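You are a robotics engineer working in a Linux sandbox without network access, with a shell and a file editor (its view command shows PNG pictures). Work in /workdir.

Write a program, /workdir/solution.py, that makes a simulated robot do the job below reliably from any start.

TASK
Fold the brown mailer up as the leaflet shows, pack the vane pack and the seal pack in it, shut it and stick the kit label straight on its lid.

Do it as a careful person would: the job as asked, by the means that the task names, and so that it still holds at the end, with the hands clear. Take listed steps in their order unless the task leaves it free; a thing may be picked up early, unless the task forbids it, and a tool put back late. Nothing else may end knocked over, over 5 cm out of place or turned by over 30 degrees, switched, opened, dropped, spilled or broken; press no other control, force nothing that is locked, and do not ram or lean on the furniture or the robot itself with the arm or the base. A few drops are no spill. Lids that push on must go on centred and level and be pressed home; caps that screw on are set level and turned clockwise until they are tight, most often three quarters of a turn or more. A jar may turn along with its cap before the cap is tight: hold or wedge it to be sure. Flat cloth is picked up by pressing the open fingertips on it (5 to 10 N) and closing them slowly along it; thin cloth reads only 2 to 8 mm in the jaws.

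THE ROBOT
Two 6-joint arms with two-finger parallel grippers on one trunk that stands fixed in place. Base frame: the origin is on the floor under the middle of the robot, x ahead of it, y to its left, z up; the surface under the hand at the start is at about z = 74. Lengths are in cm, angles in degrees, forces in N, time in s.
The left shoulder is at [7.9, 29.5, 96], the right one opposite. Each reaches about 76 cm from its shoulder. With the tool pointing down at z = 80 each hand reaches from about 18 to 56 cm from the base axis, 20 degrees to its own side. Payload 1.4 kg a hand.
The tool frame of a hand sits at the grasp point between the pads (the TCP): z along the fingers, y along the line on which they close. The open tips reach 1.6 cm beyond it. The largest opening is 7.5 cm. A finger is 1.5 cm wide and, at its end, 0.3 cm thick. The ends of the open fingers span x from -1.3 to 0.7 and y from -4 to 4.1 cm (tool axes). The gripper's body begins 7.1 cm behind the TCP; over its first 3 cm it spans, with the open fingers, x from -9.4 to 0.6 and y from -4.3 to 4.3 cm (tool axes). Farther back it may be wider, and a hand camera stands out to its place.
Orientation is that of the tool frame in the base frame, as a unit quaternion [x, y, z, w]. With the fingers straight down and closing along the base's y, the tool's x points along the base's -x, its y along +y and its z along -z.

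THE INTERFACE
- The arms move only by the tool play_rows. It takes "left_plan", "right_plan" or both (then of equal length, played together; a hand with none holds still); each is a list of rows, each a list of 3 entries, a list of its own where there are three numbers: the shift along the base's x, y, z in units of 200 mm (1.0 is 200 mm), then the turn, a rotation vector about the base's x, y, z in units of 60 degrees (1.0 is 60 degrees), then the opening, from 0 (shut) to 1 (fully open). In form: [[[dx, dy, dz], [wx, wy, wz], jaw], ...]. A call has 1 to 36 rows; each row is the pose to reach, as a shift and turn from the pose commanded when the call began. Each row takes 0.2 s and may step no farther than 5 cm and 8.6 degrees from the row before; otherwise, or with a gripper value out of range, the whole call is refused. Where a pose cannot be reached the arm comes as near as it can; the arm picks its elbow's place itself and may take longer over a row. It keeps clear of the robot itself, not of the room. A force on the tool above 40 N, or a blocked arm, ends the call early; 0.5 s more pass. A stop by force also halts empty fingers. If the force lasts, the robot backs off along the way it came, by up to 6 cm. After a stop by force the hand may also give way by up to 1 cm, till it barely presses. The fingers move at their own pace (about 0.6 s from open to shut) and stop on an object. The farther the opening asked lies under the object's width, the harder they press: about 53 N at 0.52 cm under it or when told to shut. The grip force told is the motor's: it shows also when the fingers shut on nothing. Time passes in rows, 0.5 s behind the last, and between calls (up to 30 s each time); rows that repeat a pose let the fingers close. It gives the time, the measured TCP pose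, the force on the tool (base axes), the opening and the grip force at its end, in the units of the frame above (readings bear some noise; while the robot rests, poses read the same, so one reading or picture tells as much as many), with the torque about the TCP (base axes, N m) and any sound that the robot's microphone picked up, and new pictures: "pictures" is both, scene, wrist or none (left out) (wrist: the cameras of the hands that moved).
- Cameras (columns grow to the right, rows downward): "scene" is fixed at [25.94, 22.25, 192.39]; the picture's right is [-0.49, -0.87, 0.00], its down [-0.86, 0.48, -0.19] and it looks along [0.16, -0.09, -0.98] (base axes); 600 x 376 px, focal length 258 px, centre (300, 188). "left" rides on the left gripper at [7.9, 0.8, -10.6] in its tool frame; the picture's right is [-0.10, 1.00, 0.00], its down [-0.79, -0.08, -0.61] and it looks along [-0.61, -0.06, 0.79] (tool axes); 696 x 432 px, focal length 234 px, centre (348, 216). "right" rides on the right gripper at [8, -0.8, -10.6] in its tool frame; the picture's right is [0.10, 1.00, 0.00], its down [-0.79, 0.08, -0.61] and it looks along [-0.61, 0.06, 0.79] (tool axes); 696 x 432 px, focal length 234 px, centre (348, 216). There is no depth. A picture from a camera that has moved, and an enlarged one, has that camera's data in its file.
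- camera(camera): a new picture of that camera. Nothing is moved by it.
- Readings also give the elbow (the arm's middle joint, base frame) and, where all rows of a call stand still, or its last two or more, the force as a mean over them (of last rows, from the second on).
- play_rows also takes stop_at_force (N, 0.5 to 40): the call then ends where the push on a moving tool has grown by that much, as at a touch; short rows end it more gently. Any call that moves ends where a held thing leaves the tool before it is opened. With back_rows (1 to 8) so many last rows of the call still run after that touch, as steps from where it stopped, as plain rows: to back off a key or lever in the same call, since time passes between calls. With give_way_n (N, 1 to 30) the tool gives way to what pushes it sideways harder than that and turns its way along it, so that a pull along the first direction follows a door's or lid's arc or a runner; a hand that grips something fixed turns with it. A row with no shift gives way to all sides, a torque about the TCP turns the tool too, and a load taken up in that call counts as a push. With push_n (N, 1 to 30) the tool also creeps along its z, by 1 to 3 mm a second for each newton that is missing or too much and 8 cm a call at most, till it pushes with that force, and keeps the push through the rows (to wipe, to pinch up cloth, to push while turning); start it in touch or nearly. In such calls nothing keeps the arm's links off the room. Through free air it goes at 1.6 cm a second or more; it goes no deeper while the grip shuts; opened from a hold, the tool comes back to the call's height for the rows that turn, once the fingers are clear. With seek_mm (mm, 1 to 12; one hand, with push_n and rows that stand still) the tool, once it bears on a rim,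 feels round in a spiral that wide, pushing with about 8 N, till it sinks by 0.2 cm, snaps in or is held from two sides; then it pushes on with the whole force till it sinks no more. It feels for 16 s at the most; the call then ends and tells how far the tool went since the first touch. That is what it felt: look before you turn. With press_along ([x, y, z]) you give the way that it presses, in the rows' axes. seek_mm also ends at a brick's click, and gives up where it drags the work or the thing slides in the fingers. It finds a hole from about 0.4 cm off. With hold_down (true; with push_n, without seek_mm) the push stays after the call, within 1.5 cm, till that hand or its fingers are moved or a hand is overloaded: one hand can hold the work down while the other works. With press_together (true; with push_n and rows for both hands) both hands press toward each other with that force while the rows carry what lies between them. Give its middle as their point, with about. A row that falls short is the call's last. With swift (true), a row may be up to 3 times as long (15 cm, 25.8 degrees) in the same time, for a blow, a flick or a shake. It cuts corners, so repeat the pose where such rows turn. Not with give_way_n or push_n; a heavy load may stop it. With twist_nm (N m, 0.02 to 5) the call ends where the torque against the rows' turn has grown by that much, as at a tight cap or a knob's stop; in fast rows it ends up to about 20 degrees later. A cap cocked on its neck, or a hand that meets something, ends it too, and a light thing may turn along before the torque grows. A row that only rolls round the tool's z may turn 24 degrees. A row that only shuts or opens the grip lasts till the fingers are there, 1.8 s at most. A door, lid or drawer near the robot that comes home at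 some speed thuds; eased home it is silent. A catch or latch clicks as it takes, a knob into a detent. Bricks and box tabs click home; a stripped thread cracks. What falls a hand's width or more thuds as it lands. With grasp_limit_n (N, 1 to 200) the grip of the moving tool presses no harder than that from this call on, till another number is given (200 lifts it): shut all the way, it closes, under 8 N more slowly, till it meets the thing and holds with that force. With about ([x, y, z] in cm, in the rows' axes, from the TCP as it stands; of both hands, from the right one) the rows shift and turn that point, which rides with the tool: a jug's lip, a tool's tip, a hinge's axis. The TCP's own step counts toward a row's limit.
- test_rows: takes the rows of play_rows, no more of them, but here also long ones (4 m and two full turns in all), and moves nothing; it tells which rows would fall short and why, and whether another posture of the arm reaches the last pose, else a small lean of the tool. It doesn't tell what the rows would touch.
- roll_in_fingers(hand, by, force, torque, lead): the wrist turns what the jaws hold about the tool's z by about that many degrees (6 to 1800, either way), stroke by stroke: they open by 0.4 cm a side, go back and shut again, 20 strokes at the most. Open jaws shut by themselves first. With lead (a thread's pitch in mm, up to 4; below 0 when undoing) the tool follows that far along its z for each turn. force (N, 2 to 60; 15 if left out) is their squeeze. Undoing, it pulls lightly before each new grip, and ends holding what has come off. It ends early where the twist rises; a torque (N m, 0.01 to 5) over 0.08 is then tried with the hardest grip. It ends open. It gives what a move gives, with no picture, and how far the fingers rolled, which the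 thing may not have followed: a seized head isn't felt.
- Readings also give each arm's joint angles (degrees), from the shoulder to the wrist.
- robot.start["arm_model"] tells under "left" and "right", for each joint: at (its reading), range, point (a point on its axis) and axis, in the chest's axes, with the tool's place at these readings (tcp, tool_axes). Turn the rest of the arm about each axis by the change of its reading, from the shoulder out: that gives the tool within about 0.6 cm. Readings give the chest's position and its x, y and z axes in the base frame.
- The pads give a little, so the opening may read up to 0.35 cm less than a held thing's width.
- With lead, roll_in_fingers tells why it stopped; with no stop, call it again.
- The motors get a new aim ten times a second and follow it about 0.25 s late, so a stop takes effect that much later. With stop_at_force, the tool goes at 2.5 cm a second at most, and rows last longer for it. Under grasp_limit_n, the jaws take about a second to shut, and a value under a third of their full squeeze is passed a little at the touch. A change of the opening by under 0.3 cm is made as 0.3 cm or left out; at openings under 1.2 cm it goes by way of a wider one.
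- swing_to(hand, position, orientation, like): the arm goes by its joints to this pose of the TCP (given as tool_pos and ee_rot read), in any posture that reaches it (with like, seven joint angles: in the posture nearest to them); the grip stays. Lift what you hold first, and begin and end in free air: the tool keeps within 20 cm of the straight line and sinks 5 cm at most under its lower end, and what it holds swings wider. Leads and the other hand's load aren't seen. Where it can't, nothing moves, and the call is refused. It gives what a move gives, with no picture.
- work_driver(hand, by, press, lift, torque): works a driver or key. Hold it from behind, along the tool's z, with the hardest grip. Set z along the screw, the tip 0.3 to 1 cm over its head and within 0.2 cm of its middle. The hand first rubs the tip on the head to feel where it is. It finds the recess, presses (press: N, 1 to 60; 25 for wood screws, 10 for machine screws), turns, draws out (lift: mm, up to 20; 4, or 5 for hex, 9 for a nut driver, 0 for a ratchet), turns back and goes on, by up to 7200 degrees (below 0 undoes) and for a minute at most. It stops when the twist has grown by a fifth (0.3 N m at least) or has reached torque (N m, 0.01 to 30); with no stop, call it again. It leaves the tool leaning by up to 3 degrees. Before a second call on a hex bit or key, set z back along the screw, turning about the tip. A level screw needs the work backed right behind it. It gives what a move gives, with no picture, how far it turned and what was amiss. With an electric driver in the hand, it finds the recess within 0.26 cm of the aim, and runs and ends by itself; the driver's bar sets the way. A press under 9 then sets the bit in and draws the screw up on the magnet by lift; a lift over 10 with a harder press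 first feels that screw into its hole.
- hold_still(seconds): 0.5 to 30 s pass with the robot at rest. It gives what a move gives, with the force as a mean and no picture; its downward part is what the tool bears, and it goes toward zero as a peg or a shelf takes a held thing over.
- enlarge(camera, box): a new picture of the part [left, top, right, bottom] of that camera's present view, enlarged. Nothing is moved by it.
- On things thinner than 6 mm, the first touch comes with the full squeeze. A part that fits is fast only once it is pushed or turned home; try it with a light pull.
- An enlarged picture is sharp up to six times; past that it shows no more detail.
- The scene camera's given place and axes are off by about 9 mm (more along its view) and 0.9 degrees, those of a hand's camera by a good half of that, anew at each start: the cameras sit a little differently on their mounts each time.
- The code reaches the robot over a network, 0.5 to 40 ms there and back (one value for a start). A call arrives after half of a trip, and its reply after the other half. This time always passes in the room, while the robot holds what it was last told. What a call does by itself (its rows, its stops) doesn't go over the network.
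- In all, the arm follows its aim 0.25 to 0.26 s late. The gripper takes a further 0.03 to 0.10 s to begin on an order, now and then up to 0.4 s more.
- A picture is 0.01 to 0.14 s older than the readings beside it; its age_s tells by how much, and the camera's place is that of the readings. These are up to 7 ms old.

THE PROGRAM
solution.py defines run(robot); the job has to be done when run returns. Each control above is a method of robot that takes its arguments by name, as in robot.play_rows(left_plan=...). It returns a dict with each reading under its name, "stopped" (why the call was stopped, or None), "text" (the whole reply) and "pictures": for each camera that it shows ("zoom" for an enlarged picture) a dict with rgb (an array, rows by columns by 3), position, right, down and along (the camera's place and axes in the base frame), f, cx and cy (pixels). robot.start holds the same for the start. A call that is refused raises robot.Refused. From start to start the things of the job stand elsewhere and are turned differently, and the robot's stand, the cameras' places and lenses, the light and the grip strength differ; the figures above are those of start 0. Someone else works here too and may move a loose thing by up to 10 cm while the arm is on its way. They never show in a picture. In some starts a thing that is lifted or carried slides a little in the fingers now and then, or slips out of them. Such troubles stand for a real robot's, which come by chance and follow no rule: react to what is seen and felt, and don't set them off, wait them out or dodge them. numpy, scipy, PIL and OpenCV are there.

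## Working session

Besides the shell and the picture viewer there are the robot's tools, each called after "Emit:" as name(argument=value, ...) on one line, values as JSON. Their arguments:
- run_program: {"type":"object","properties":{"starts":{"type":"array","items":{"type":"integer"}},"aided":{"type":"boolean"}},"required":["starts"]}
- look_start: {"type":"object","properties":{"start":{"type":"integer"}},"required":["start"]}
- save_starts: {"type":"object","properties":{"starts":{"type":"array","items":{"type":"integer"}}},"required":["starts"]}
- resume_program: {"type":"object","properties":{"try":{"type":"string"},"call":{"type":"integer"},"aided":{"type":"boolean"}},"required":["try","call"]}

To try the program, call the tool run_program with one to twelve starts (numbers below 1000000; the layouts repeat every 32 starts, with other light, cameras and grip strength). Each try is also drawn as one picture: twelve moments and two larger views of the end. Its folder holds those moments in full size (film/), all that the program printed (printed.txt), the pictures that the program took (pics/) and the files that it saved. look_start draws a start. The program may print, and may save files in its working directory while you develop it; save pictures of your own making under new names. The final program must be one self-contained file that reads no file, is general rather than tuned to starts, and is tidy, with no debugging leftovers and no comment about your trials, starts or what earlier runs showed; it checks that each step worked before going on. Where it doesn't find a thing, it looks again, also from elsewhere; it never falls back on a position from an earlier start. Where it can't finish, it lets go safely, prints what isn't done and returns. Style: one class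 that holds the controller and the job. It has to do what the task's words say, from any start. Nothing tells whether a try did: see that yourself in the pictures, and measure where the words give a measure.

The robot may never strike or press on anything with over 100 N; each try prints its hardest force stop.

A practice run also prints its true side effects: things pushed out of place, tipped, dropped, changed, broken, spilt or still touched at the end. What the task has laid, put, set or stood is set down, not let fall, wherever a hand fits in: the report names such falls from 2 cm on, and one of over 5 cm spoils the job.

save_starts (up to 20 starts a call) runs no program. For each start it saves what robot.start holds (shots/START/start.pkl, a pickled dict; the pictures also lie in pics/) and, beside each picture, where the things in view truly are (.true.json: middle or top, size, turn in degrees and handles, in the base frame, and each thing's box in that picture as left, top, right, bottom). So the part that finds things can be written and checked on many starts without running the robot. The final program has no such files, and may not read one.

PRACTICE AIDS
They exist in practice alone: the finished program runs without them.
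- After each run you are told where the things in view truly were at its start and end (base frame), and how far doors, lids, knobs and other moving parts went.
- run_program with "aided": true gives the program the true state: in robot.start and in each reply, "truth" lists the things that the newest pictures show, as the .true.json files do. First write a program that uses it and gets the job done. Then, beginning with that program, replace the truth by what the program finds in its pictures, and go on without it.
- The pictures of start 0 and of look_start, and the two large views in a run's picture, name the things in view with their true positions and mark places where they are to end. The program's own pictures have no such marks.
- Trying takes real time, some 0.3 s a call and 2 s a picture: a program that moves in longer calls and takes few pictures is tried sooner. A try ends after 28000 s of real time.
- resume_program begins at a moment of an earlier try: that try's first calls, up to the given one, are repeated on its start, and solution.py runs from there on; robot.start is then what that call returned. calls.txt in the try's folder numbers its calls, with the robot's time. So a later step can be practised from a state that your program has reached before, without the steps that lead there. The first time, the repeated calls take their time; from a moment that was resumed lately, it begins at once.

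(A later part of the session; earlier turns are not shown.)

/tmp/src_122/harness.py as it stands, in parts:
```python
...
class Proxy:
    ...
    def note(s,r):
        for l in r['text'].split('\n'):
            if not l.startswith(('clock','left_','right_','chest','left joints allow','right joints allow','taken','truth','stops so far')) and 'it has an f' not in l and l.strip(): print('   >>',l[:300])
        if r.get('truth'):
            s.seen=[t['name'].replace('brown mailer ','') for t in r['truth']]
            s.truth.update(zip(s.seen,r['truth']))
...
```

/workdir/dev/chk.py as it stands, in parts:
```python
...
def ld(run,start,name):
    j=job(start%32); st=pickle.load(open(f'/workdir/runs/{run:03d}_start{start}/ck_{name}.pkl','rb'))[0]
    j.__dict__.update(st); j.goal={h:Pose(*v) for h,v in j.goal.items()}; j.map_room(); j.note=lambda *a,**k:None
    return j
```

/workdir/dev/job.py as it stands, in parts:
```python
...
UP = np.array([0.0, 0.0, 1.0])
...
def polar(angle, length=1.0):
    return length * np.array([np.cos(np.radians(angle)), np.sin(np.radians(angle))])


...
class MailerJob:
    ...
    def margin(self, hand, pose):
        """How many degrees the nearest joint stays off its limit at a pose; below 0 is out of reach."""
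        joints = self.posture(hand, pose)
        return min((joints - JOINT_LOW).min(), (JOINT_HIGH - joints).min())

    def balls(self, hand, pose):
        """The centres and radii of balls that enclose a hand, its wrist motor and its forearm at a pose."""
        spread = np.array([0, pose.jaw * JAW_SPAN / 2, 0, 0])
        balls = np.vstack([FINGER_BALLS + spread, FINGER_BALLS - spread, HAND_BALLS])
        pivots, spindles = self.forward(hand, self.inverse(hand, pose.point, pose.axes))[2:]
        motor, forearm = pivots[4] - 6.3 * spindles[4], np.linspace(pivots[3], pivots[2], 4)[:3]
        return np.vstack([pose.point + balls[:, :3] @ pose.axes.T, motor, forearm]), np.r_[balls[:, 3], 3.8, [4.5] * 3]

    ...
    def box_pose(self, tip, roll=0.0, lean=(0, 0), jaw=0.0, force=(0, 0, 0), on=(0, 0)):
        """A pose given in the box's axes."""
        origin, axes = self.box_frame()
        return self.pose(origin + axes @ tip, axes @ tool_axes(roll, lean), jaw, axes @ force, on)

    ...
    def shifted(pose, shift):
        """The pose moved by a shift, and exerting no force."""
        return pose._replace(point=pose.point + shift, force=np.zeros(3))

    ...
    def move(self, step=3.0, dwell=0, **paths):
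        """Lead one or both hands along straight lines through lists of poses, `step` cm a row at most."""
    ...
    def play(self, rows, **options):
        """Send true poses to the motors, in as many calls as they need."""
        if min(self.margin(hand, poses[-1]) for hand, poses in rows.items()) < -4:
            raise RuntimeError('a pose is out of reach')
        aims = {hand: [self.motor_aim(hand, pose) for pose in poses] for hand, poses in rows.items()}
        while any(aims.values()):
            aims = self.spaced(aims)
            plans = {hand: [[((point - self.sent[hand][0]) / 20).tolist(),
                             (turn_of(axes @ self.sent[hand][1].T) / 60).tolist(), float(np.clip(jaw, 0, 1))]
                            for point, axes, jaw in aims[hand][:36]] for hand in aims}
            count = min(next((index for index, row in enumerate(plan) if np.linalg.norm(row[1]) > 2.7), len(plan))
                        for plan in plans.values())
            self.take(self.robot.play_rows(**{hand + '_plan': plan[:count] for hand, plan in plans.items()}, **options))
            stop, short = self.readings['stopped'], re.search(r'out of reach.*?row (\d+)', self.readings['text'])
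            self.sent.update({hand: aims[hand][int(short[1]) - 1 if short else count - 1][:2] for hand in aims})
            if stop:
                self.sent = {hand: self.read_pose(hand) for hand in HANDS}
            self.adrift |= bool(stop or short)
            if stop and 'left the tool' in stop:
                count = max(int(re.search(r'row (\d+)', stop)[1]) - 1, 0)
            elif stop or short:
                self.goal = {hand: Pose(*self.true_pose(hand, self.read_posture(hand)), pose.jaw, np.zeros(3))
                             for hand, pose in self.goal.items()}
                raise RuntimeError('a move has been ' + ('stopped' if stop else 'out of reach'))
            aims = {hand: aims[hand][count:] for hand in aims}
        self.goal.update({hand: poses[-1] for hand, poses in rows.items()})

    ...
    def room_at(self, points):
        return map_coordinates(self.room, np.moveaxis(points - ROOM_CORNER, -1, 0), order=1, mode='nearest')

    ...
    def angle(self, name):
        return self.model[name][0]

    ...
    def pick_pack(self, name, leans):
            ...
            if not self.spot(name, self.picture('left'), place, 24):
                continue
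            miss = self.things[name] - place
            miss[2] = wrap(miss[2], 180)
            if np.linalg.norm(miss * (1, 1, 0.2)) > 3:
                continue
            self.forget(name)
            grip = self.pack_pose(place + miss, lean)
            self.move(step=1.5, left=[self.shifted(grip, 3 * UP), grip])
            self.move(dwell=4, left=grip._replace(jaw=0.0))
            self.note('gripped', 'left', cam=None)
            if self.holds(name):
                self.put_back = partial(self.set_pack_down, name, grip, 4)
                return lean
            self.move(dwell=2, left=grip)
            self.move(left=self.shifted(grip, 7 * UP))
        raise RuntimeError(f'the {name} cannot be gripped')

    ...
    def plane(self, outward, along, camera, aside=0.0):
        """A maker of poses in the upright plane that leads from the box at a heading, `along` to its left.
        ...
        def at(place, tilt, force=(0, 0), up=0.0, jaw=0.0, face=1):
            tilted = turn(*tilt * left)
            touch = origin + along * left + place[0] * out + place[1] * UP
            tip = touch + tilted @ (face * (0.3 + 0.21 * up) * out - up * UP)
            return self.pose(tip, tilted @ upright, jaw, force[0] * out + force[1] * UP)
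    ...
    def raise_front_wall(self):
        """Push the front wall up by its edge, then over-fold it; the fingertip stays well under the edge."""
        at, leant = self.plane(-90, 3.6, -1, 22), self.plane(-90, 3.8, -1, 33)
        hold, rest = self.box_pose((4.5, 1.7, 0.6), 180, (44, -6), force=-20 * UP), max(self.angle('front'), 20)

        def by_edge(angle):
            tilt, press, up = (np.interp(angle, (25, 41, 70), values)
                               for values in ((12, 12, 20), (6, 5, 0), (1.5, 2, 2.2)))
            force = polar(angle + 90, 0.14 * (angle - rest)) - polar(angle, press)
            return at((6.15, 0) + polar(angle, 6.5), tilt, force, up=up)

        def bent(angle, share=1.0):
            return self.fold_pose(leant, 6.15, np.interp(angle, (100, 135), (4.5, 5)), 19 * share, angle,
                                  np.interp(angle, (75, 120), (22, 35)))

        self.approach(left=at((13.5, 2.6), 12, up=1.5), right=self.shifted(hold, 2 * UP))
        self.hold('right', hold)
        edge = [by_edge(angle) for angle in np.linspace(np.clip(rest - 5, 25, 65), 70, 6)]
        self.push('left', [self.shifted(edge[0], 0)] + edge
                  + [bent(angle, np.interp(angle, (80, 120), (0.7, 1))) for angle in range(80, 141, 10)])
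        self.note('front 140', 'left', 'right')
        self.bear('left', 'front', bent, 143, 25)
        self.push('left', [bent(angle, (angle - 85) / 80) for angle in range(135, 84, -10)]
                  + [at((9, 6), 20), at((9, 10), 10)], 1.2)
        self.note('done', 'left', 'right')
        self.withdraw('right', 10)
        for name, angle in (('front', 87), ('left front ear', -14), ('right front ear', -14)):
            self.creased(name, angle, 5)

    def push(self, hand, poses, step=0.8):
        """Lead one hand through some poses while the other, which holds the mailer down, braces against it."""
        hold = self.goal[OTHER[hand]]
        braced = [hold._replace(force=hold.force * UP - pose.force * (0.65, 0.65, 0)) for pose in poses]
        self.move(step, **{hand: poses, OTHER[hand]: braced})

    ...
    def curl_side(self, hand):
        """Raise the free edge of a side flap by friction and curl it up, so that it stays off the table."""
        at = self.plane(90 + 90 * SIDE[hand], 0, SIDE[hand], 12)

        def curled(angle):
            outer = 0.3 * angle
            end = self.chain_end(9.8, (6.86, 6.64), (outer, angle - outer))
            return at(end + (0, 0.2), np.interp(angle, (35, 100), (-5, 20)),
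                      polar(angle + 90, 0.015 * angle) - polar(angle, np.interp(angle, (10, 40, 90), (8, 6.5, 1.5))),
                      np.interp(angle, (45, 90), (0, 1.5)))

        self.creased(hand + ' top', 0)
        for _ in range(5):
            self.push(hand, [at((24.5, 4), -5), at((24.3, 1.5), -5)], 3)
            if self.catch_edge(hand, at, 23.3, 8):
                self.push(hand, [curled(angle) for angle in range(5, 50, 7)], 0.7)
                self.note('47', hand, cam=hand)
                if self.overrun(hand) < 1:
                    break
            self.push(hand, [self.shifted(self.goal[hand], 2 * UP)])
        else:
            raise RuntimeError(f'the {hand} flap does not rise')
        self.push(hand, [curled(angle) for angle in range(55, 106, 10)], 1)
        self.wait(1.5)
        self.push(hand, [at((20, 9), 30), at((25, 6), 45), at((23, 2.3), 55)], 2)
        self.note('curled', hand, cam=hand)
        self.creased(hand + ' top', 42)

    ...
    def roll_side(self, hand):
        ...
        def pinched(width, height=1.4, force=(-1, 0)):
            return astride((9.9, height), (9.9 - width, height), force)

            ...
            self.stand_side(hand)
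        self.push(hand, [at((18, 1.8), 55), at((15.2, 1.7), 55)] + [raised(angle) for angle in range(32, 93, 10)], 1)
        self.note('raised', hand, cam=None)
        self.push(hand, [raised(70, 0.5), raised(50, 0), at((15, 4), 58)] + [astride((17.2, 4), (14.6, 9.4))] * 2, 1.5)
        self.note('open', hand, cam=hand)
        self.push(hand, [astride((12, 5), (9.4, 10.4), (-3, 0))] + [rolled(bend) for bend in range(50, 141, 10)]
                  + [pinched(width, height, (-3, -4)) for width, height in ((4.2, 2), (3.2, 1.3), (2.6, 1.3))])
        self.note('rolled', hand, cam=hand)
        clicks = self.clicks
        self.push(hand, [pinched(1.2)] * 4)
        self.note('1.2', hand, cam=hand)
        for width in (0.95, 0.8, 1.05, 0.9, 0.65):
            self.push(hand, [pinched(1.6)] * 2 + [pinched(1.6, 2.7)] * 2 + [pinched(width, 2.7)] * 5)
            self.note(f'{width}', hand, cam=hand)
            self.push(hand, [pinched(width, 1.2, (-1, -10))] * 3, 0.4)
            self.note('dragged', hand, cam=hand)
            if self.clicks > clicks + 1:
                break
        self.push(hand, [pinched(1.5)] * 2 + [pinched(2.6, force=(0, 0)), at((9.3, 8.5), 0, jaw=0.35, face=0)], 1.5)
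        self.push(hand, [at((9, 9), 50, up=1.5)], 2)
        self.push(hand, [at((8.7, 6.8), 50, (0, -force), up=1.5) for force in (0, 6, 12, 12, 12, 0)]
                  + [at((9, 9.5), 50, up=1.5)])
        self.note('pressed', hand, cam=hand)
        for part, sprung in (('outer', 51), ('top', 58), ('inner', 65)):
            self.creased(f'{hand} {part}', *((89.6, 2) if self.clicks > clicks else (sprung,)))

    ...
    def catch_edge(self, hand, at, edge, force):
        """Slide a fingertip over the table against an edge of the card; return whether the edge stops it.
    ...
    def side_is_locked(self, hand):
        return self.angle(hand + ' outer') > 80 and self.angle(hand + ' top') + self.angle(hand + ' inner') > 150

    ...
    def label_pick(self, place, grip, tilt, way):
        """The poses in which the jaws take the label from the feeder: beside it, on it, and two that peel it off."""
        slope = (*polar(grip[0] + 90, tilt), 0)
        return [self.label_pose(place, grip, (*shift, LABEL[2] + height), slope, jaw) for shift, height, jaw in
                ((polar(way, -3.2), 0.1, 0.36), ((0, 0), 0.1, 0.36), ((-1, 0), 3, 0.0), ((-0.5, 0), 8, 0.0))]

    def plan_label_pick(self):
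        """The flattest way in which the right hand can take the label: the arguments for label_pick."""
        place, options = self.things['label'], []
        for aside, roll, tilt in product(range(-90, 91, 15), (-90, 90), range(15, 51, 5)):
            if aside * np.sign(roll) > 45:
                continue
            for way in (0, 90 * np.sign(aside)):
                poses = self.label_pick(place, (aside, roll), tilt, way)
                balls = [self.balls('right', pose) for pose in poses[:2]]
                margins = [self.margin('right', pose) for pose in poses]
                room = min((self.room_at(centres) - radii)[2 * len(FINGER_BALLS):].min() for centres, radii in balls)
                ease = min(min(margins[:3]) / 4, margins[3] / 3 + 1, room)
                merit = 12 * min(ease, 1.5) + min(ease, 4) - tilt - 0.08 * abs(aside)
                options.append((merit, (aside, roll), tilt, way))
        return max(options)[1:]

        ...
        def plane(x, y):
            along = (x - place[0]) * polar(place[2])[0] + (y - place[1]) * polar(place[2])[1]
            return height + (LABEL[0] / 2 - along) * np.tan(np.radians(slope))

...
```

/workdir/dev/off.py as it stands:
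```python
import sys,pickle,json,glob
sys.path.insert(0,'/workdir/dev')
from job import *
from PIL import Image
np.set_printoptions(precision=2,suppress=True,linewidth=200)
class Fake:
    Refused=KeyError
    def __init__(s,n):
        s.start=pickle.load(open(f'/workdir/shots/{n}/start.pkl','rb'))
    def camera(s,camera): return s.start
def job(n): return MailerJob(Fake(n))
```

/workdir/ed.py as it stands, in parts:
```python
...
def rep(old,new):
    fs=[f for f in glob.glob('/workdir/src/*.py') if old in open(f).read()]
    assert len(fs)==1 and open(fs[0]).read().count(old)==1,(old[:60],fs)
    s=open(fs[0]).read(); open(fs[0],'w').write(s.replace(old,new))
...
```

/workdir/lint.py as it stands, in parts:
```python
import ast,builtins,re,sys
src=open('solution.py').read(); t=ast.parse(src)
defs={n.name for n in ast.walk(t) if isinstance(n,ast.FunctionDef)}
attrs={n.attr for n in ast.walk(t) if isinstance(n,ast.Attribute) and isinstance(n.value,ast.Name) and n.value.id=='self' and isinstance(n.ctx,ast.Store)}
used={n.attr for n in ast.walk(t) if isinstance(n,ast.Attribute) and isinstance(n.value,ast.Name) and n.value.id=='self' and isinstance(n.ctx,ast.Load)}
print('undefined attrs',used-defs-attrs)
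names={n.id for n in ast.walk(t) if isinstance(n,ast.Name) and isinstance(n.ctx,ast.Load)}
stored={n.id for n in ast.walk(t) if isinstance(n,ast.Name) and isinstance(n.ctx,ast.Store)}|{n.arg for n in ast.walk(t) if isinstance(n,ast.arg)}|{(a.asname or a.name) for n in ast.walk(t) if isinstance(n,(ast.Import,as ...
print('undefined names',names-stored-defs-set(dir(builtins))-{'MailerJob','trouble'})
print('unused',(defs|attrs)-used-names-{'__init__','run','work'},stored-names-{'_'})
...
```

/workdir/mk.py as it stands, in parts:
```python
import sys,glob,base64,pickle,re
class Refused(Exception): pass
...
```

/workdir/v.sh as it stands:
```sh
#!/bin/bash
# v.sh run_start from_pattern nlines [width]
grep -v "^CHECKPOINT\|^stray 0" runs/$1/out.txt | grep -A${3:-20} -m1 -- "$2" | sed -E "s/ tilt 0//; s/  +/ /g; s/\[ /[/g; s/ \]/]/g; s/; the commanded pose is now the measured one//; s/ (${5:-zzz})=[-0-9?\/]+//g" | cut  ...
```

```bash
cd /workdir; cat ed.py; cat > /tmp/e.py <<'EOF'
from ed import *
rep('''            stop, short = self.readings['stopped'], re.search(r'out of reach.*?row (\\d+)', self.readings['text'])
            self.sent.update({hand: aims[hand][int(short[1]) - 1 if short else count - 1][:2] for hand in aims})
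''','''            stop = self.readings['stopped']
            short = re.search(r'out of reach.*?row (\\d+)(?:.*?by ([\\d.]+) cm and ([\\d.]+))?', self.readings['text'])
            count = int(short[1]) if short else count
            self.sent.update({hand: aims[hand][count - 1][:2] for hand in aims})
''')
rep('''            elif stop or short:
''','''            elif stop or (short and (float(short[2] or 9) > 2.5 or float(short[3]) > 8)):
''')
rep('''        return self.angle(hand + ' outer') > 80 and self.angle(hand + ' top') + self.angle(hand + ' inner') > 150''',
'''        return self.angle(hand + ' outer') > 78''')
rep('''        clicks = self.clicks
        self.push(hand, [pinched(1.2)] * 4)
        self.note('1.2', hand, cam=hand)
        for width in (0.95, 0.8, 1.05, 0.9, 0.65):
            self.push(hand, [pinched(1.6)] * 2 + [pinched(1.6, 2.7)] * 2 + [pinched(width, 2.7)] * 5)
            self.note(f'{width}', hand, cam=hand)
            self.push(hand, [pinched(width, 1.2, (-1, -10))] * 3, 0.4)
            self.note('dragged', hand, cam=hand)
            if self.clicks > clicks + 1:
                break
''','''        clicks, strokes = self.clicks, [([pinched(1.2)] * 4, 0.8)]
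        for width in (0.95, 0.8, 1.05, 0.9, 0.65):
            strokes += [([pinched(1.6)] * 2 + [pinched(1.6, 2.7)] * 2 + [pinched(width, 2.7)] * 5, 0.8),
                        ([pinched(width, 1.2, (-1, -10))] * 3, 0.4)]
        with suppress(RuntimeError):
            while strokes and self.clicks < clicks + 2:
                self.push(hand, *strokes.pop(0))
                self.note(f'stroke {len(strokes)}', hand, cam=hand)
''')
rep('''        at, leant = self.plane(-90, 3.6, -1, 22), self.plane(-90, 3.8, -1, 33)
        hold, rest = self.box_pose((4.5, 1.7, 0.6), 180, (44, -6), force=-20 * UP), max(self.angle('front'), 20)
''','''        at, leant, rest = self.plane(-90, 4, -1, 22), self.plane(-90, 4.2, -1, 33), max(self.angle('front'), 20)
        lean = 43, np.interp(self.angle('back'), (85, 91), (-6, -13))
        hold = self.box_pose((5.2, 2.1, 0.6), 180, lean, force=-20 * UP)
''')
rep('''            self.move(step=1.5, left=[self.shifted(grip, 3 * UP), grip])
''','''            self.move(step=1.5, left=self.shifted(grip, 3 * UP))
            self.move(step=0.8, left=grip)
''')
rep('''        def curled(angle):
            outer = 0.3 * angle
''','''        def curled(angle, press=8):
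            outer = 0.3 * angle
''')
rep('''                      polar(angle + 90, 0.015 * angle) - polar(angle, np.interp(angle, (10, 40, 90), (8, 6.5, 1.5))),
''','''                      polar(angle + 90, 0.015 * angle) - polar(angle, np.interp(angle, (10, 40, 90), (press, 6.5, 1.5))),
''')
rep('''        for _ in range(5):
            self.push(hand, [at((24.5, 4), -5), at((24.3, 1.5), -5)], 3)
            if self.catch_edge(hand, at, 23.3, 8):
                self.push(hand, [curled(angle) for angle in range(5, 50, 7)], 0.7)
''','''        for press in (9, 10, 8, 11, 10, 11):
            self.push(hand, [at((24.5, 4), -5), at((24.3, 1.5), -5)], 3)
            if self.catch_edge(hand, at, 23.3, press):
                self.push(hand, [curled(angle, press) for angle in range(5, 50, 7)], 0.7)
''')
rep('''                balls = [self.balls('right', pose) for pose in poses[:2]]
''','''                balls = [self.balls('right', pose) for pose in poses]
''')
EOF
PYTHONPATH=. python /tmp/e.py; python mk.py; python lint.py; cat dev/chk.py | head -40; cat dev/x22.py; cat m.sh ms.sh
```

```text
import glob
def rep(old,new):
    fs=[f for f in glob.glob('/workdir/src/*.py') if old in open(f).read()]
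    assert len(fs)==1 and open(fs[0]).read().count(old)==1,(old[:60],fs)
    s=open(fs[0]).read(); open(fs[0],'w').write(s.replace(old,new))
def put(text):
    """replace (or append to file given by last use) methods by name"""
    import re
    for m in re.finditer(r'(?ms)^((?:    @staticmethod\n)?    def (\w+)\(.*?)(?=^    @staticmethod|^    def |\Z)',text):
        body,name=m.group(1).rstrip()+'\n',m.group(2)
        for f in sorted(glob.glob('/workdir/src/[a-y]_*.py')):
            s=open(f).read(); k=re.search(r'(?ms)^(?:    @staticmethod\n)?    def '+name+r'\(.*?\n(?=\n    @staticmethod|\n    def |\n+    # ---|\n*\Z)',s)
            if k: open(f,'w').write(s[:k.start()]+body+s[k.end():]); break
        else:
            f=put.file; s=open(f).read().rstrip()+'\n\n'+body; open(f,'w').write(s); print('added',name,'to',f)
put.file='/workdir/src/g_fold.py'
def drop(*names):
    import re
    for name in names:
        for f in sorted(glob.glob('/workdir/src/[a-y]_*.py')):
            s=open(f).read(); k=re.search(r'(?ms)^(?:    @staticmethod\n)?    def '+name+r'\(.*?\n(?=\n    @staticmethod|\n    def |\n+    # ---|\n*\Z)',s)
            if k: open(f,'w').write(s[:k.start()].rstrip('\n')+'\n'+s[k.end():]); break
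        else: print('no',name)
undefined attrs set()
undefined names set()
unused set() set()
long lines [1448]
import sys,pickle,glob; sys.path.insert(0,'/workdir/dev')
from off import *
from job import *
np.set_printoptions(precision=2,suppress=True,linewidth=200)
import __main__
class Refused(Exception): pass
__main__.Refused=Refused
def load(run,name,start=5):
    j=job(start); st=pickle.load(open(glob.glob(f'/workdir/runs/{run:03d}_start{start}/ck_{name}.pkl')[0],'rb'))[0]
    j.__dict__.update(st); j.goal={h:Pose(*v) for h,v in j.goal.items()}; j.map_room(); j.note=lambda *a,**k:None
    return j
def setup(j,box=None,**ang):
    if box is not None: j.model['box']=np.array(box,float)
    for k,v in ang.items():
        for n in PANELS:
            if n==k.replace('_',' ') or n.endswith(' '+k.replace('_',' ')): j.model[n]=np.array([float(v)])
def dense(j,names):
    pts=[];fr=j.panel_frames()
    for i,(n,p) in enumerate(PANELS.items()):
        if n in names:
            o=np.array(p.outline,np.float32); g=np.stack(np.meshgrid(np.arange(-24,24,.5),np.arange(-14,31,.5)),-1).reshape(-1,2)
            g=[(x,y,.15) for x,y in g if cv2.pointPolygonTest(o,(float(x),float(y)),False)>=0]
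            pts.append(np.array(g)@fr[0][i].T+fr[1][i])
    return np.concatenate(pts)
def check(j,f,obst=(),verbose=True):
    seq=j.rehearse(f); cur={}; out=[]
    P=dense(j,obst) if obst else None
    for h,p in seq:
        cur[h]=Pose(*j.forward(h,j.posture(h,p)+j.model[h][:6])[:2],p.jaw,p.force); g=j.gap(*[j.balls(k,cur[k]) for k in HANDS]) if len(cur)==2 else 99
        c,r=j.balls(h,p); o=j.gap((c,r),(P,np.zeros(len(P)))) if obst else 99
        out.append((j.margin(h,p),g,(j.room_at(c)-r).min(),o,(c[6:,2]-r[6:]).min()-TABLE))
        if verbose: print(h[0],j.in_box(j.tip_of(p)),'margin gap room card table',np.array(out[-1]),j.posture(h,p).round())
    return np.min(out,0)
BN=['f1','f2','f3','g1','g2','g3','body','fin','cam','mount','wrist','motor','fa1','fa2','fa3']
def worst(j,f,obst=()):
    seq=j.rehearse(f); cur={}; W={}
    P=dense(j,obst) if obst else None
    def put(k,v,h,p,b=''):
        if k not in W or v<W[k][0]: W[k]=(v,f"{h[0]}{j.in_box(j.tip_of(p)).round().astype(int)}{b}")
    for h,p in seq:
def experiment(j): whole(j)
#!/bin/bash
export OMP_NUM_THREADS=1 OPENBLAS_NUM_THREADS=1
echo $@ | tr ' ' '\n' | xargs -P 2 -I{} sh -c 'python dev/mock.py q {} > /tmp/mock_{}.txt 2>&1'
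#!/bin/bash
for i in $@; do echo "$i: $(grep -E '^place' /tmp/mock_$i.txt | tr -d '[].' | tr -s ' ' | sed 's/place//' | tr '\n' '|') $(grep -E '^Trouble|^Not|Error' /tmp/mock_$i.txt | sort | uniq -c | cut -c1-150) $(tail -1 /tmp/mock_$i.txt)"; done
```

```bash
cd /workdir; cat > /tmp/e.py <<'EOF'
from ed import *
rep('''            outer = 0.3 * angle
''','''            outer, press = 0.3 * angle, np.interp(angle, (10, 40, 90), (press, 6.5, 1.5))
''')
rep('''                      polar(angle + 90, 0.015 * angle) - polar(angle, np.interp(angle, (10, 40, 90), (press, 6.5, 1.5))),
                      np.interp(angle, (45, 90), (0, 1.5)))
''','''                      polar(angle + 90, 0.015 * angle) - polar(angle, press), np.interp(angle, (45, 90), (0, 1.5)))
''')
EOF
PYTHONPATH=. python /tmp/e.py; python mk.py; python lint.py; sed -n 40,80p dev/chk.py; ls dev; head -20 dev/job.py; for r in 122_start34 122_start42 117_start5 117_start14 114_start6 114_start7 114_start11 112_start1 112_start9 108_start8 108_start12 108_start13; do echo $r $(grep "^plan" runs/$r/out.txt | head -1); done
```

```text
undefined attrs set()
undefined names set()
unused set() set()
long lines []
    for h,p in seq:
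        cur[h]=Pose(*j.forward(h,j.posture(h,p)+j.model[h][:6])[:2],p.jaw,p.force)
        if len(cur)==2:
            A,B=[j.balls(k,cur[k]) for k in HANDS]; G=np.linalg.norm(A[0][:,None]-B[0],axis=2)-A[1][:,None]-B[1]; i,k=np.unravel_index(G.argmin(),G.shape); put('gap',G.min(),h,p,BN[i]+'/'+BN[k])
        c,r=j.balls(h,p); put('margin',j.margin(h,p),h,p); v=j.room_at(c)-r; put('room',v.min(),h,p,BN[v.argmin()])
        if obst: v=KDTree(P).query(c)[0]-r; put('card_'+h[0],v.min(),h,p,BN[v.argmin()])
        v=c[6:,2]-r[6:]-TABLE; put('table',v.min(),h,p,BN[6+v.argmin()])
    return ' | '.join(f'{k} {v:.1f} {s}' for k,(v,s) in W.items())
def hand_pts(jaw=0):
    P=[]
    for d in np.arange(0,8.8,.7):
        for x in np.arange(0.7,-0.76-0.95*d,-.7):
            for s in(-1,1): P.append((x,s*(jaw*3.75+.3+.21*d),1.6-d))
    for d in (8.7,10.2,11.7):
        for x in np.linspace(-9.4,.6,11):
            for y in np.linspace(-4.6,4.6,9): P.append((x,y,1.6-d))
    for d in (13,15,17):
        for x in np.linspace(-8,-.8,6):
            for y in (-3.5,0,3.5): P.append((x,y,1.6-d))
    return np.array(P)
HP=hand_pts()
def clear(j,h,p,tree):
    c,r=j.balls(h,p); Q=p.point+(HP if p.jaw==0 else hand_pts(p.jaw))@p.axes.T
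    return min(tree.query(Q)[0].min(),(tree.query(c[8:])[0]-r[8:]).min()), min(Q[Q.shape[0]//3:,2].min()-TABLE,(c[8:,2]-r[8:]).min()-TABLE)
import json,os
from PIL import Image
def pics_of(run,start):
    d=f'/workdir/runs/{run:03d}_start{start}'
    C=[l.split() for l in open(d+'/calls.txt')]; P=sorted(glob.glob(d+'/pics/*.png'),key=lambda p:int(os.path.basename(p).split('_')[0]))
    P=[p for p in P if not os.path.basename(p).startswith('000')]; cam=[c for c in C if c[-1] in('camera','enlarge')]
    return {int(c[0]):p for c,p in zip(cam,P)}
def getpic(j,p,camera='scene'):
    d=json.load(open(p[:-4]+'.json')); return j.prepared(camera,dict(d,rgb=np.array(Image.open(p).convert('RGB'))))
def ld(run,start,name):
    j=job(start%32); st=pickle.load(open(f'/workdir/runs/{run:03d}_start{start}/ck_{name}.pkl','rb'))[0]
    j.__dict__.update(st); j.goal={h:Pose(*v) for h,v in j.goal.items()}; j.map_room(); j.note=lambda *a,**k:None
    return j
base.py
calib.py
calib2.py
calib3.py
chk.py
e1.py
e2.py
e3.py
e4.py
e5.py
e6.py
e7.py
fitsph.py
job.py
lay.py
mock.py
off.py
rect0.png
stages.py
t1.py
t2.py
t3.py
t4.py
t5.py
t6.py
t7.py
util.py
wrap.py
x1.py
x10.py
x11.py
x12.py
x13.py
x14.py
x15.py
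x16.py
x17.py
x18.py
x19.py
x2.py
x20.py
x21.py
x22.py
x23.py
x24.py
x25.py
x26.py
x27.py
x3.py
x4.py
x5.py
x6.py
x7.py
x8.py
x9.py
"""Fold a roll-end mailer, pack two packs in it, shut it and label it, with two soft arms.

Lengths are in cm, angles in degrees and forces in N. Box axes: x along the front wall, y from the
front wall toward the lid, z up, with the origin on the table under the middle of the bottom.
"""
import re
from collections import namedtuple
from contextlib import suppress
from copy import deepcopy
from functools import partial
from itertools import product

import cv2
import numpy as np
from scipy.ndimage import distance_transform_edt, map_coordinates, minimum_filter
from scipy.sparse.csgraph import dijkstra
from scipy.spatial import KDTree
from scipy.spatial.transform import Rotation

TABLE = 74.0
122_start34 plan ((30, 90), 15, np.int64(90))
122_start42 plan ((30, 90), 15, np.int64(90))
117_start5 plan ((0, -90), 15, 0)
117_start14 plan ((-30, -90), 15, 0)
114_start6 plan ((-30, -90), 15, np.int64(-90))
114_start7 plan ((15, 90), 15, np.int64(90))
114_start11 plan ((15, 90), 15, np.int64(90))
112_start1 plan ((45, 90), 15, np.int64(90))
112_start9 plan ((0, -90), 15, 0)
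108_start8 plan ((-15, -90), 15, np.int64(-90))
108_start12 plan ((45, 90), 15, np.int64(90))
108_start13 plan ((-15, -90), 15, 0)
```

```bash
cd /workdir; cat > /tmp/t.py <<'EOF'
import sys; sys.path.insert(0,'/workdir/dev')
from chk import *
for run,s in ((122,34),(122,42),(117,5),(117,14),(114,6),(114,7),(114,11),(112,1),(112,9),(108,8),(108,12),(108,13),(122,35),(122,47)):
    j=ld(run,s,'survey'); p=j.plan_label_pick(); poses=j.label_pick(j.things['label'],*p)
    print(s,j.things['label'],p,np.array([(j.room_at(c)-r)[6:].min() for c,r in (j.balls('right',q) for q in poses)]))
EOF
python /tmp/t.py
```

```text
34 [ 36.4 -33.2  22. ] ((45, 90), 25, np.int64(90)) [5.57 3.1  2.39 3.89]
42 [ 51.2 -32.9  -1. ] ((30, 90), 15, np.int64(90)) [8.51 6.17 6.76 8.92]
5 [ 55.6 -31.1 -29. ] ((0, -90), 15, 0) [ 8.83  6.02  8.2  11.05]
14 [ 50.5 -35.4 -13. ] ((-30, -90), 15, 0) [ 7.66  6.44  8.42 11.29]
6 [ 44.8 -30.4  -7.5] ((-30, -90), 15, np.int64(-90)) [5.39 4.15 4.03 7.11]
7 [ 49.9 -36.7  13. ] ((15, 90), 15, np.int64(90)) [ 8.04  6.37  8.35 10.4 ]
11 [ 53.5 -24.5  28.5] ((15, 90), 15, np.int64(90)) [ 7.81  6.19  8.29 11.15]
1 [ 38.  -20.3  19.5] ((45, 90), 15, np.int64(90)) [4.68 3.61 2.67 3.4 ]
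9 [ 63.  -16.9   3.5] ((0, -90), 15, 0) [ 9.32  6.27  8.42 11.23]
8 [ 37.6 -16.  -21.5] ((-30, -90), 25, np.int64(-90)) [3.66 2.49 1.56 3.33]
12 [ 38.1 -25.1   4. ] ((45, 90), 15, np.int64(90)) [1.63 1.41 0.41 1.32]
13 [ 55.9 -12.5   9. ] ((-15, -90), 15, 0) [5.37 6.67 7.39 9.18]
35 [ 29.3 -37.5  14.5] ((45, 90), 30, np.int64(90)) [4.37 1.27 1.52 3.54]
47 [ 44.4 -31.8   0.5] ((45, 90), 15, 0) [4.16 5.78 6.36 7.01]
```

```bash
cd /workdir; grep -H "^plan" runs/*/out.txt | grep -v "), 15," | cut -c1-120 | head -20; cat > /tmp/t.py <<'EOF'
import sys; sys.path.insert(0,'/workdir/dev')
from chk import *
for run,s,plans in ((122,34,[((30,90),15,90),((45,90),15,90),((45,90),20,90),((45,90),25,90)]),(108,8,[((-15,-90),15,-90),((-30,-90),15,-90),((-30,-90),25,-90)])):
  j=ld(run,s,'survey')
  for p in plans:
    poses=j.label_pick(j.things['label'],*p)
    print(s,j.things['label'],p,np.array([(j.room_at(c)-r)[6:].min() for c,r in (j.balls('right',q) for q in poses)]),np.array([j.margin('right',q) for q in poses]))
EOF
python /tmp/t.py; ./v.sh 122_start34 "^plan" 40 220 | grep -v "^lacks\|^here\|^place" | tail -22
```

```text
runs/098_start2/out.txt:plan ((45, 90), 20, np.int64(90))
runs/112_start2/out.txt:plan ((45, 90), 25, np.int64(90))
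runs/112_start3/out.txt:plan ((45, 90), 30, np.int64(90))
runs/113_start3/out.txt:plan ((45, 90), 30, np.int64(90))
runs/117_start15/out.txt:plan ((90, -90), 45, np.int64(90))
runs/117_start15/out.txt:plan ((90, -90), 40, np.int64(90))
runs/117_start15/out.txt:plan ((90, -90), 40, np.int64(90))
runs/117_start15/out.txt:plan ((90, -90), 45, np.int64(90))
34 [ 36.4 -33.2  22. ] ((30, 90), 15, 90) [ 2.57  0.9  -0.03  0.9 ] [15.25 14.18 15.32 14.04]
34 [ 36.4 -33.2  22. ] ((45, 90), 15, 90) [5.77 3.1  2.49 3.06] [-4.65  3.54 -1.08 -7.91]
34 [ 36.4 -33.2  22. ] ((45, 90), 20, 90) [5.67 3.08 2.44 3.41] [ 3.62 11.7   6.35 -1.06]
34 [ 36.4 -33.2  22. ] ((45, 90), 25, 90) [5.57 3.1  2.39 3.89] [10.76 18.61 12.74  4.76]
8 [ 37.6 -16.  -21.5] ((-15, -90), 15, -90) [2.57 1.4  0.47 1.34] [14.21 13.93 14.73 14.32]
8 [ 37.6 -16.  -21.5] ((-30, -90), 15, -90) [3.21 2.03 1.1  1.92] [-10.6   -1.57  -6.44 -12.27]
8 [ 37.6 -16.  -21.5] ((-30, -90), 25, -90) [3.66 2.49 1.56 3.33] [ 7.01 14.95  9.03  2.  ]
LOOK 26 #745 box [43.1 9.3 -47.6] err [7. 10.9 44.4] lid=88/91 lw=101/99 lt=90/94 li=90/85 rw=98/99 rt=90/94 ri=90/85
label scene [0. -3.9 82.6] 0.09254797159133124
label left [0. -0.4 -4.4] 0.11637301802661426
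label right [0.5 -5.1 -2.4] 0.17714465717704492
Trouble with sticking the label on: the label is not to be seen.
LOOK 27 #778 box [43.1 9.3 -47.7] err [0.1 -0. 0.3] lid=88/91 lw=101/99 lt=90/94 li=90/85 rw=97/99 rt=90/94 ri=90/85
label scene [-5.5 3.8 3.22] 0.10228859924808226
label left [-1.9 -0.4 89.22] 0.11000880771986674
label right [0.6 -5.3 -2.28] 0.17247403459377872
Trouble with sticking the label on: the label is not to be seen.
LOOK 28 #811 box [43.1 9.3 -47.7] err [0.1 -0. 0.3] lid=88/91 lw=101/99 lt=90/94 li=90/85 rw=97/99 rt=90/94 ri=90/85
label scene [-0.1 -3.9 82.7] 0.10213161283206698
label left [0.1 -0.4 -2.8] 0.12292425291346529
label right [0.6 -5.4 -2.3] 0.17559804838536247
Trouble with sticking the label on: the label is not to be seen.
LOOK 29 #844 box [43.1 9.3 -47.7] err [0.1 -0. 0.3] lid=88/91 lw=101/99 lt=90/94 li=90/85 rw=97/99 rt=90/94 ri=90/85
label scene [-5.5 3.8 3.21] 0.08683903122134459
label left [0.2 -0.3 -2.29] 0.12761893262405655
label right [0.6 -5.3 -2.29] 0.17395698727300654
Not done: sticking the label on, and all after it (it has not worked in several tries).
1450 #856 END lid=91 flap=88 lw=99 rw=99? box [43.0, 9.3] -48.0
real 1869 cpu 179
```

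```bash
cd /workdir; for r in 098_start2 112_start2 112_start3 113_start3 117_start15; do echo "== $r"; ./v.sh $r "^plan" 200 200 | grep -E "^plan|^label|^Trouble|^Not|END|>>" | head -14; done; ./v.sh 122_start34 "pinched" 14 220
```

```text
== 098_start2
plan ((45, 90), 20, np.int64(90))
label scene [0. 0. 0.] 0.9589457488767753
label scene [-0.87 0.3 8.1] 0.4437726043470782
label left [-1.57 1.9 -76.9] 0.13382079155644785
label right [-2.27 3.4 -68.4] 0.10296673272328874
Trouble with sticking the label on: the label is not in the jaws.
label scene [0.4 -4.2 0.75] 0.16274511191652286
label left [-2. -0.4 -86.75] 0.10953304993530925
label right [-0.4 -5.2 -1.25] 0.19816285418198235
plan ((45, -90), 15, np.int64(90))
label scene [0. 0. 0.5] 0.9597568095733031
Trouble with sticking the label on: a pose is out of reach.
label scene [-1.2 -3.7 -88.91] 0.17435455579235543
label left [-2.2 -0.4 89.59] 0.1008942931498258
== 112_start2
plan ((45, 90), 25, np.int64(90))
label scene [0. 0. 0.] 0.9588057376506325
label scene [-0.89 0.24 10.14] 0.4061148008614198
label scene [-0.05 0.67 4.14] 0.801813320688598
label scene [0.15 -0.13 -0.36] 0.7143585194951001
label scene [2. 0.9 -0.17] 0.7804684930759298
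1392 #763 END lid=91 flap=88 lw=99 rw=99? box [43.6, 9.5] -66.0
== 112_start3
plan ((45, 90), 30, np.int64(90))
label scene [0.1 0. 0.] 0.9731753255147435
label scene [-0.87 0.41 4.86] 0.5535263105229544
label scene [-0.55 0.67 4.86] 0.8697755898184856
label scene [0.25 0.07 -0.64] 0.7968092094981318
label scene [1.7 1.8 3.79] 0.9387414485495009
1329 #740 END lid=91 flap=88 lw=99 lt=82 li=98 rw=99? box [41.9, 7.6] -69.0
== 113_start3
plan ((45, 90), 30, np.int64(90))
label scene [0.1 0. 0.] 0.9717910772469531
label scene [-1.07 0.41 4.86] 0.5809074398486216
label scene [-0.65 0.67 4.88] 0.8698953263121836
label scene [0.35 0.07 0.35] 0.8717967715474664
label scene [0.2 -0.1 0.45] 0.9499839438647701
label scene [0.2 -0.1 -0.03] 0.9483763022684969
1355 #763 END lid=91 flap=89 lw=99 lt=82 li=98 rw=99? box [43.4, 9.3] -65.0
== 117_start15
plan ((90, -90), 45, np.int64(90))
label scene [-0.1 0.3 -2.5] 0.9521108145458685
label scene [-5.15 1.16 -54.58] 0.035417549041469557
label left [-4.65 1.26 -33.58] 0.17700254241367278
label right [4.55 1.96 -49.58] 0.0698278594160451
label scene [-1.95 1.59 0.65] 0.1249230403438492
label left [-2.65 0.89 35.65] 0.05294073982521007
label right [-6.25 3.59 -17.35] 0.08046953771796432
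label scene [-2.8 -2.9 -89.59] 0.2040173222440491
label left [-3.2 -1.5 88.91] 0.1940464091792962
label right [-1.8 4.1 2.41] 0.1743703513906769
plan ((90, -90), 40, np.int64(90))
label scene [-0.1 0.2 -4.5] 0.9503057704302882
label scene [-5.35 0.96 -54.59] 0.03610389517770776
1299 #732 pinched lid=91 flap=88 lw=99? rw=99? box [36.1, -1.6] -92.0 r [27.65 -37.75 8.31] want [27.81 -37.79 7.6] F [0.49 -3.02 0.4] w 0.0
 >> right hand out of reach, approached as far as the arm can: row 3 (row 3: the arm would meet the robot's body; short by 0.5 cm and 0.0 degrees)
Trouble with sticking the label on: a move has been out of reach.
 >> right hand out of reach, approached as far as the arm can: row 7 (row 7: the arm would meet the robot's body; short by 0.7 cm and 0.0 degrees)
LOOK 26 #745 box [43.1 9.3 -47.6] err [7. 10.9 44.4] lid=88/91 lw=101/99 lt=90/94 li=90/85 rw=98/99 rt=90/94 ri=90/85
label scene [0. -3.9 82.6] 0.09254797159133124
label left [0. -0.4 -4.4] 0.11637301802661426
label right [0.5 -5.1 -2.4] 0.17714465717704492
Trouble with sticking the label on: the label is not to be seen.
LOOK 27 #778 box [43.1 9.3 -47.7] err [0.1 -0. 0.3] lid=88/91 lw=101/99 lt=90/94 li=90/85 rw=97/99 rt=90/94 ri=90/85
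label scene [-5.5 3.8 3.22] 0.10228859924808226
label left [-1.9 -0.4 89.22] 0.11000880771986674
label right [0.6 -5.3 -2.28] 0.17247403459377872
Trouble with sticking the label on: the label is not to be seen.
LOOK 28 #811 box [43.1 9.3 -47.7] err [0.1 -0. 0.3] lid=88/91 lw=101/99 lt=90/94 li=90/85 rw=97/99 rt=90/94 ri=90/85
```

```bash
cd /workdir; python - <<'EOF'
import re
t="right hand out of reach, approached as far as the arm can: row 7 (row 7: the arm would meet the robot's body; short by 1.3 cm and 2.0 degrees)\nclock: 3"
m=re.search(r'out of reach.*?row (\d+)(?:.*?by ([\d.]+) cm and ([\d.]+))?',t); print(m.groups())
EOF
./m.sh 1 8; ./ms.sh 1 8; python mk.py x22; cp -r src /tmp/src_123
```

```text
('7', '1.3', '2.0')
1:  37 8 6 21| 49 10 -78 23| 43 14 -84 21| 41 22 -90 22| 37 20 -72 -13| 43 5 -90 61| 37 4 -96 21| 39 2 -84 22| 39 6 -90 24| 43 15 -75 23|  start 1 clock 1052 calls 448
8:  39 6 12 09| 45 14 -78 21| 41 22 -90 22| 33 22 -72 -12| 41 4 -90 35| 35 4 -96 25| 37 4 -78 22| 39 8 -90 22| 43 11 6 22|  start 8 clock 1053 calls 455
```

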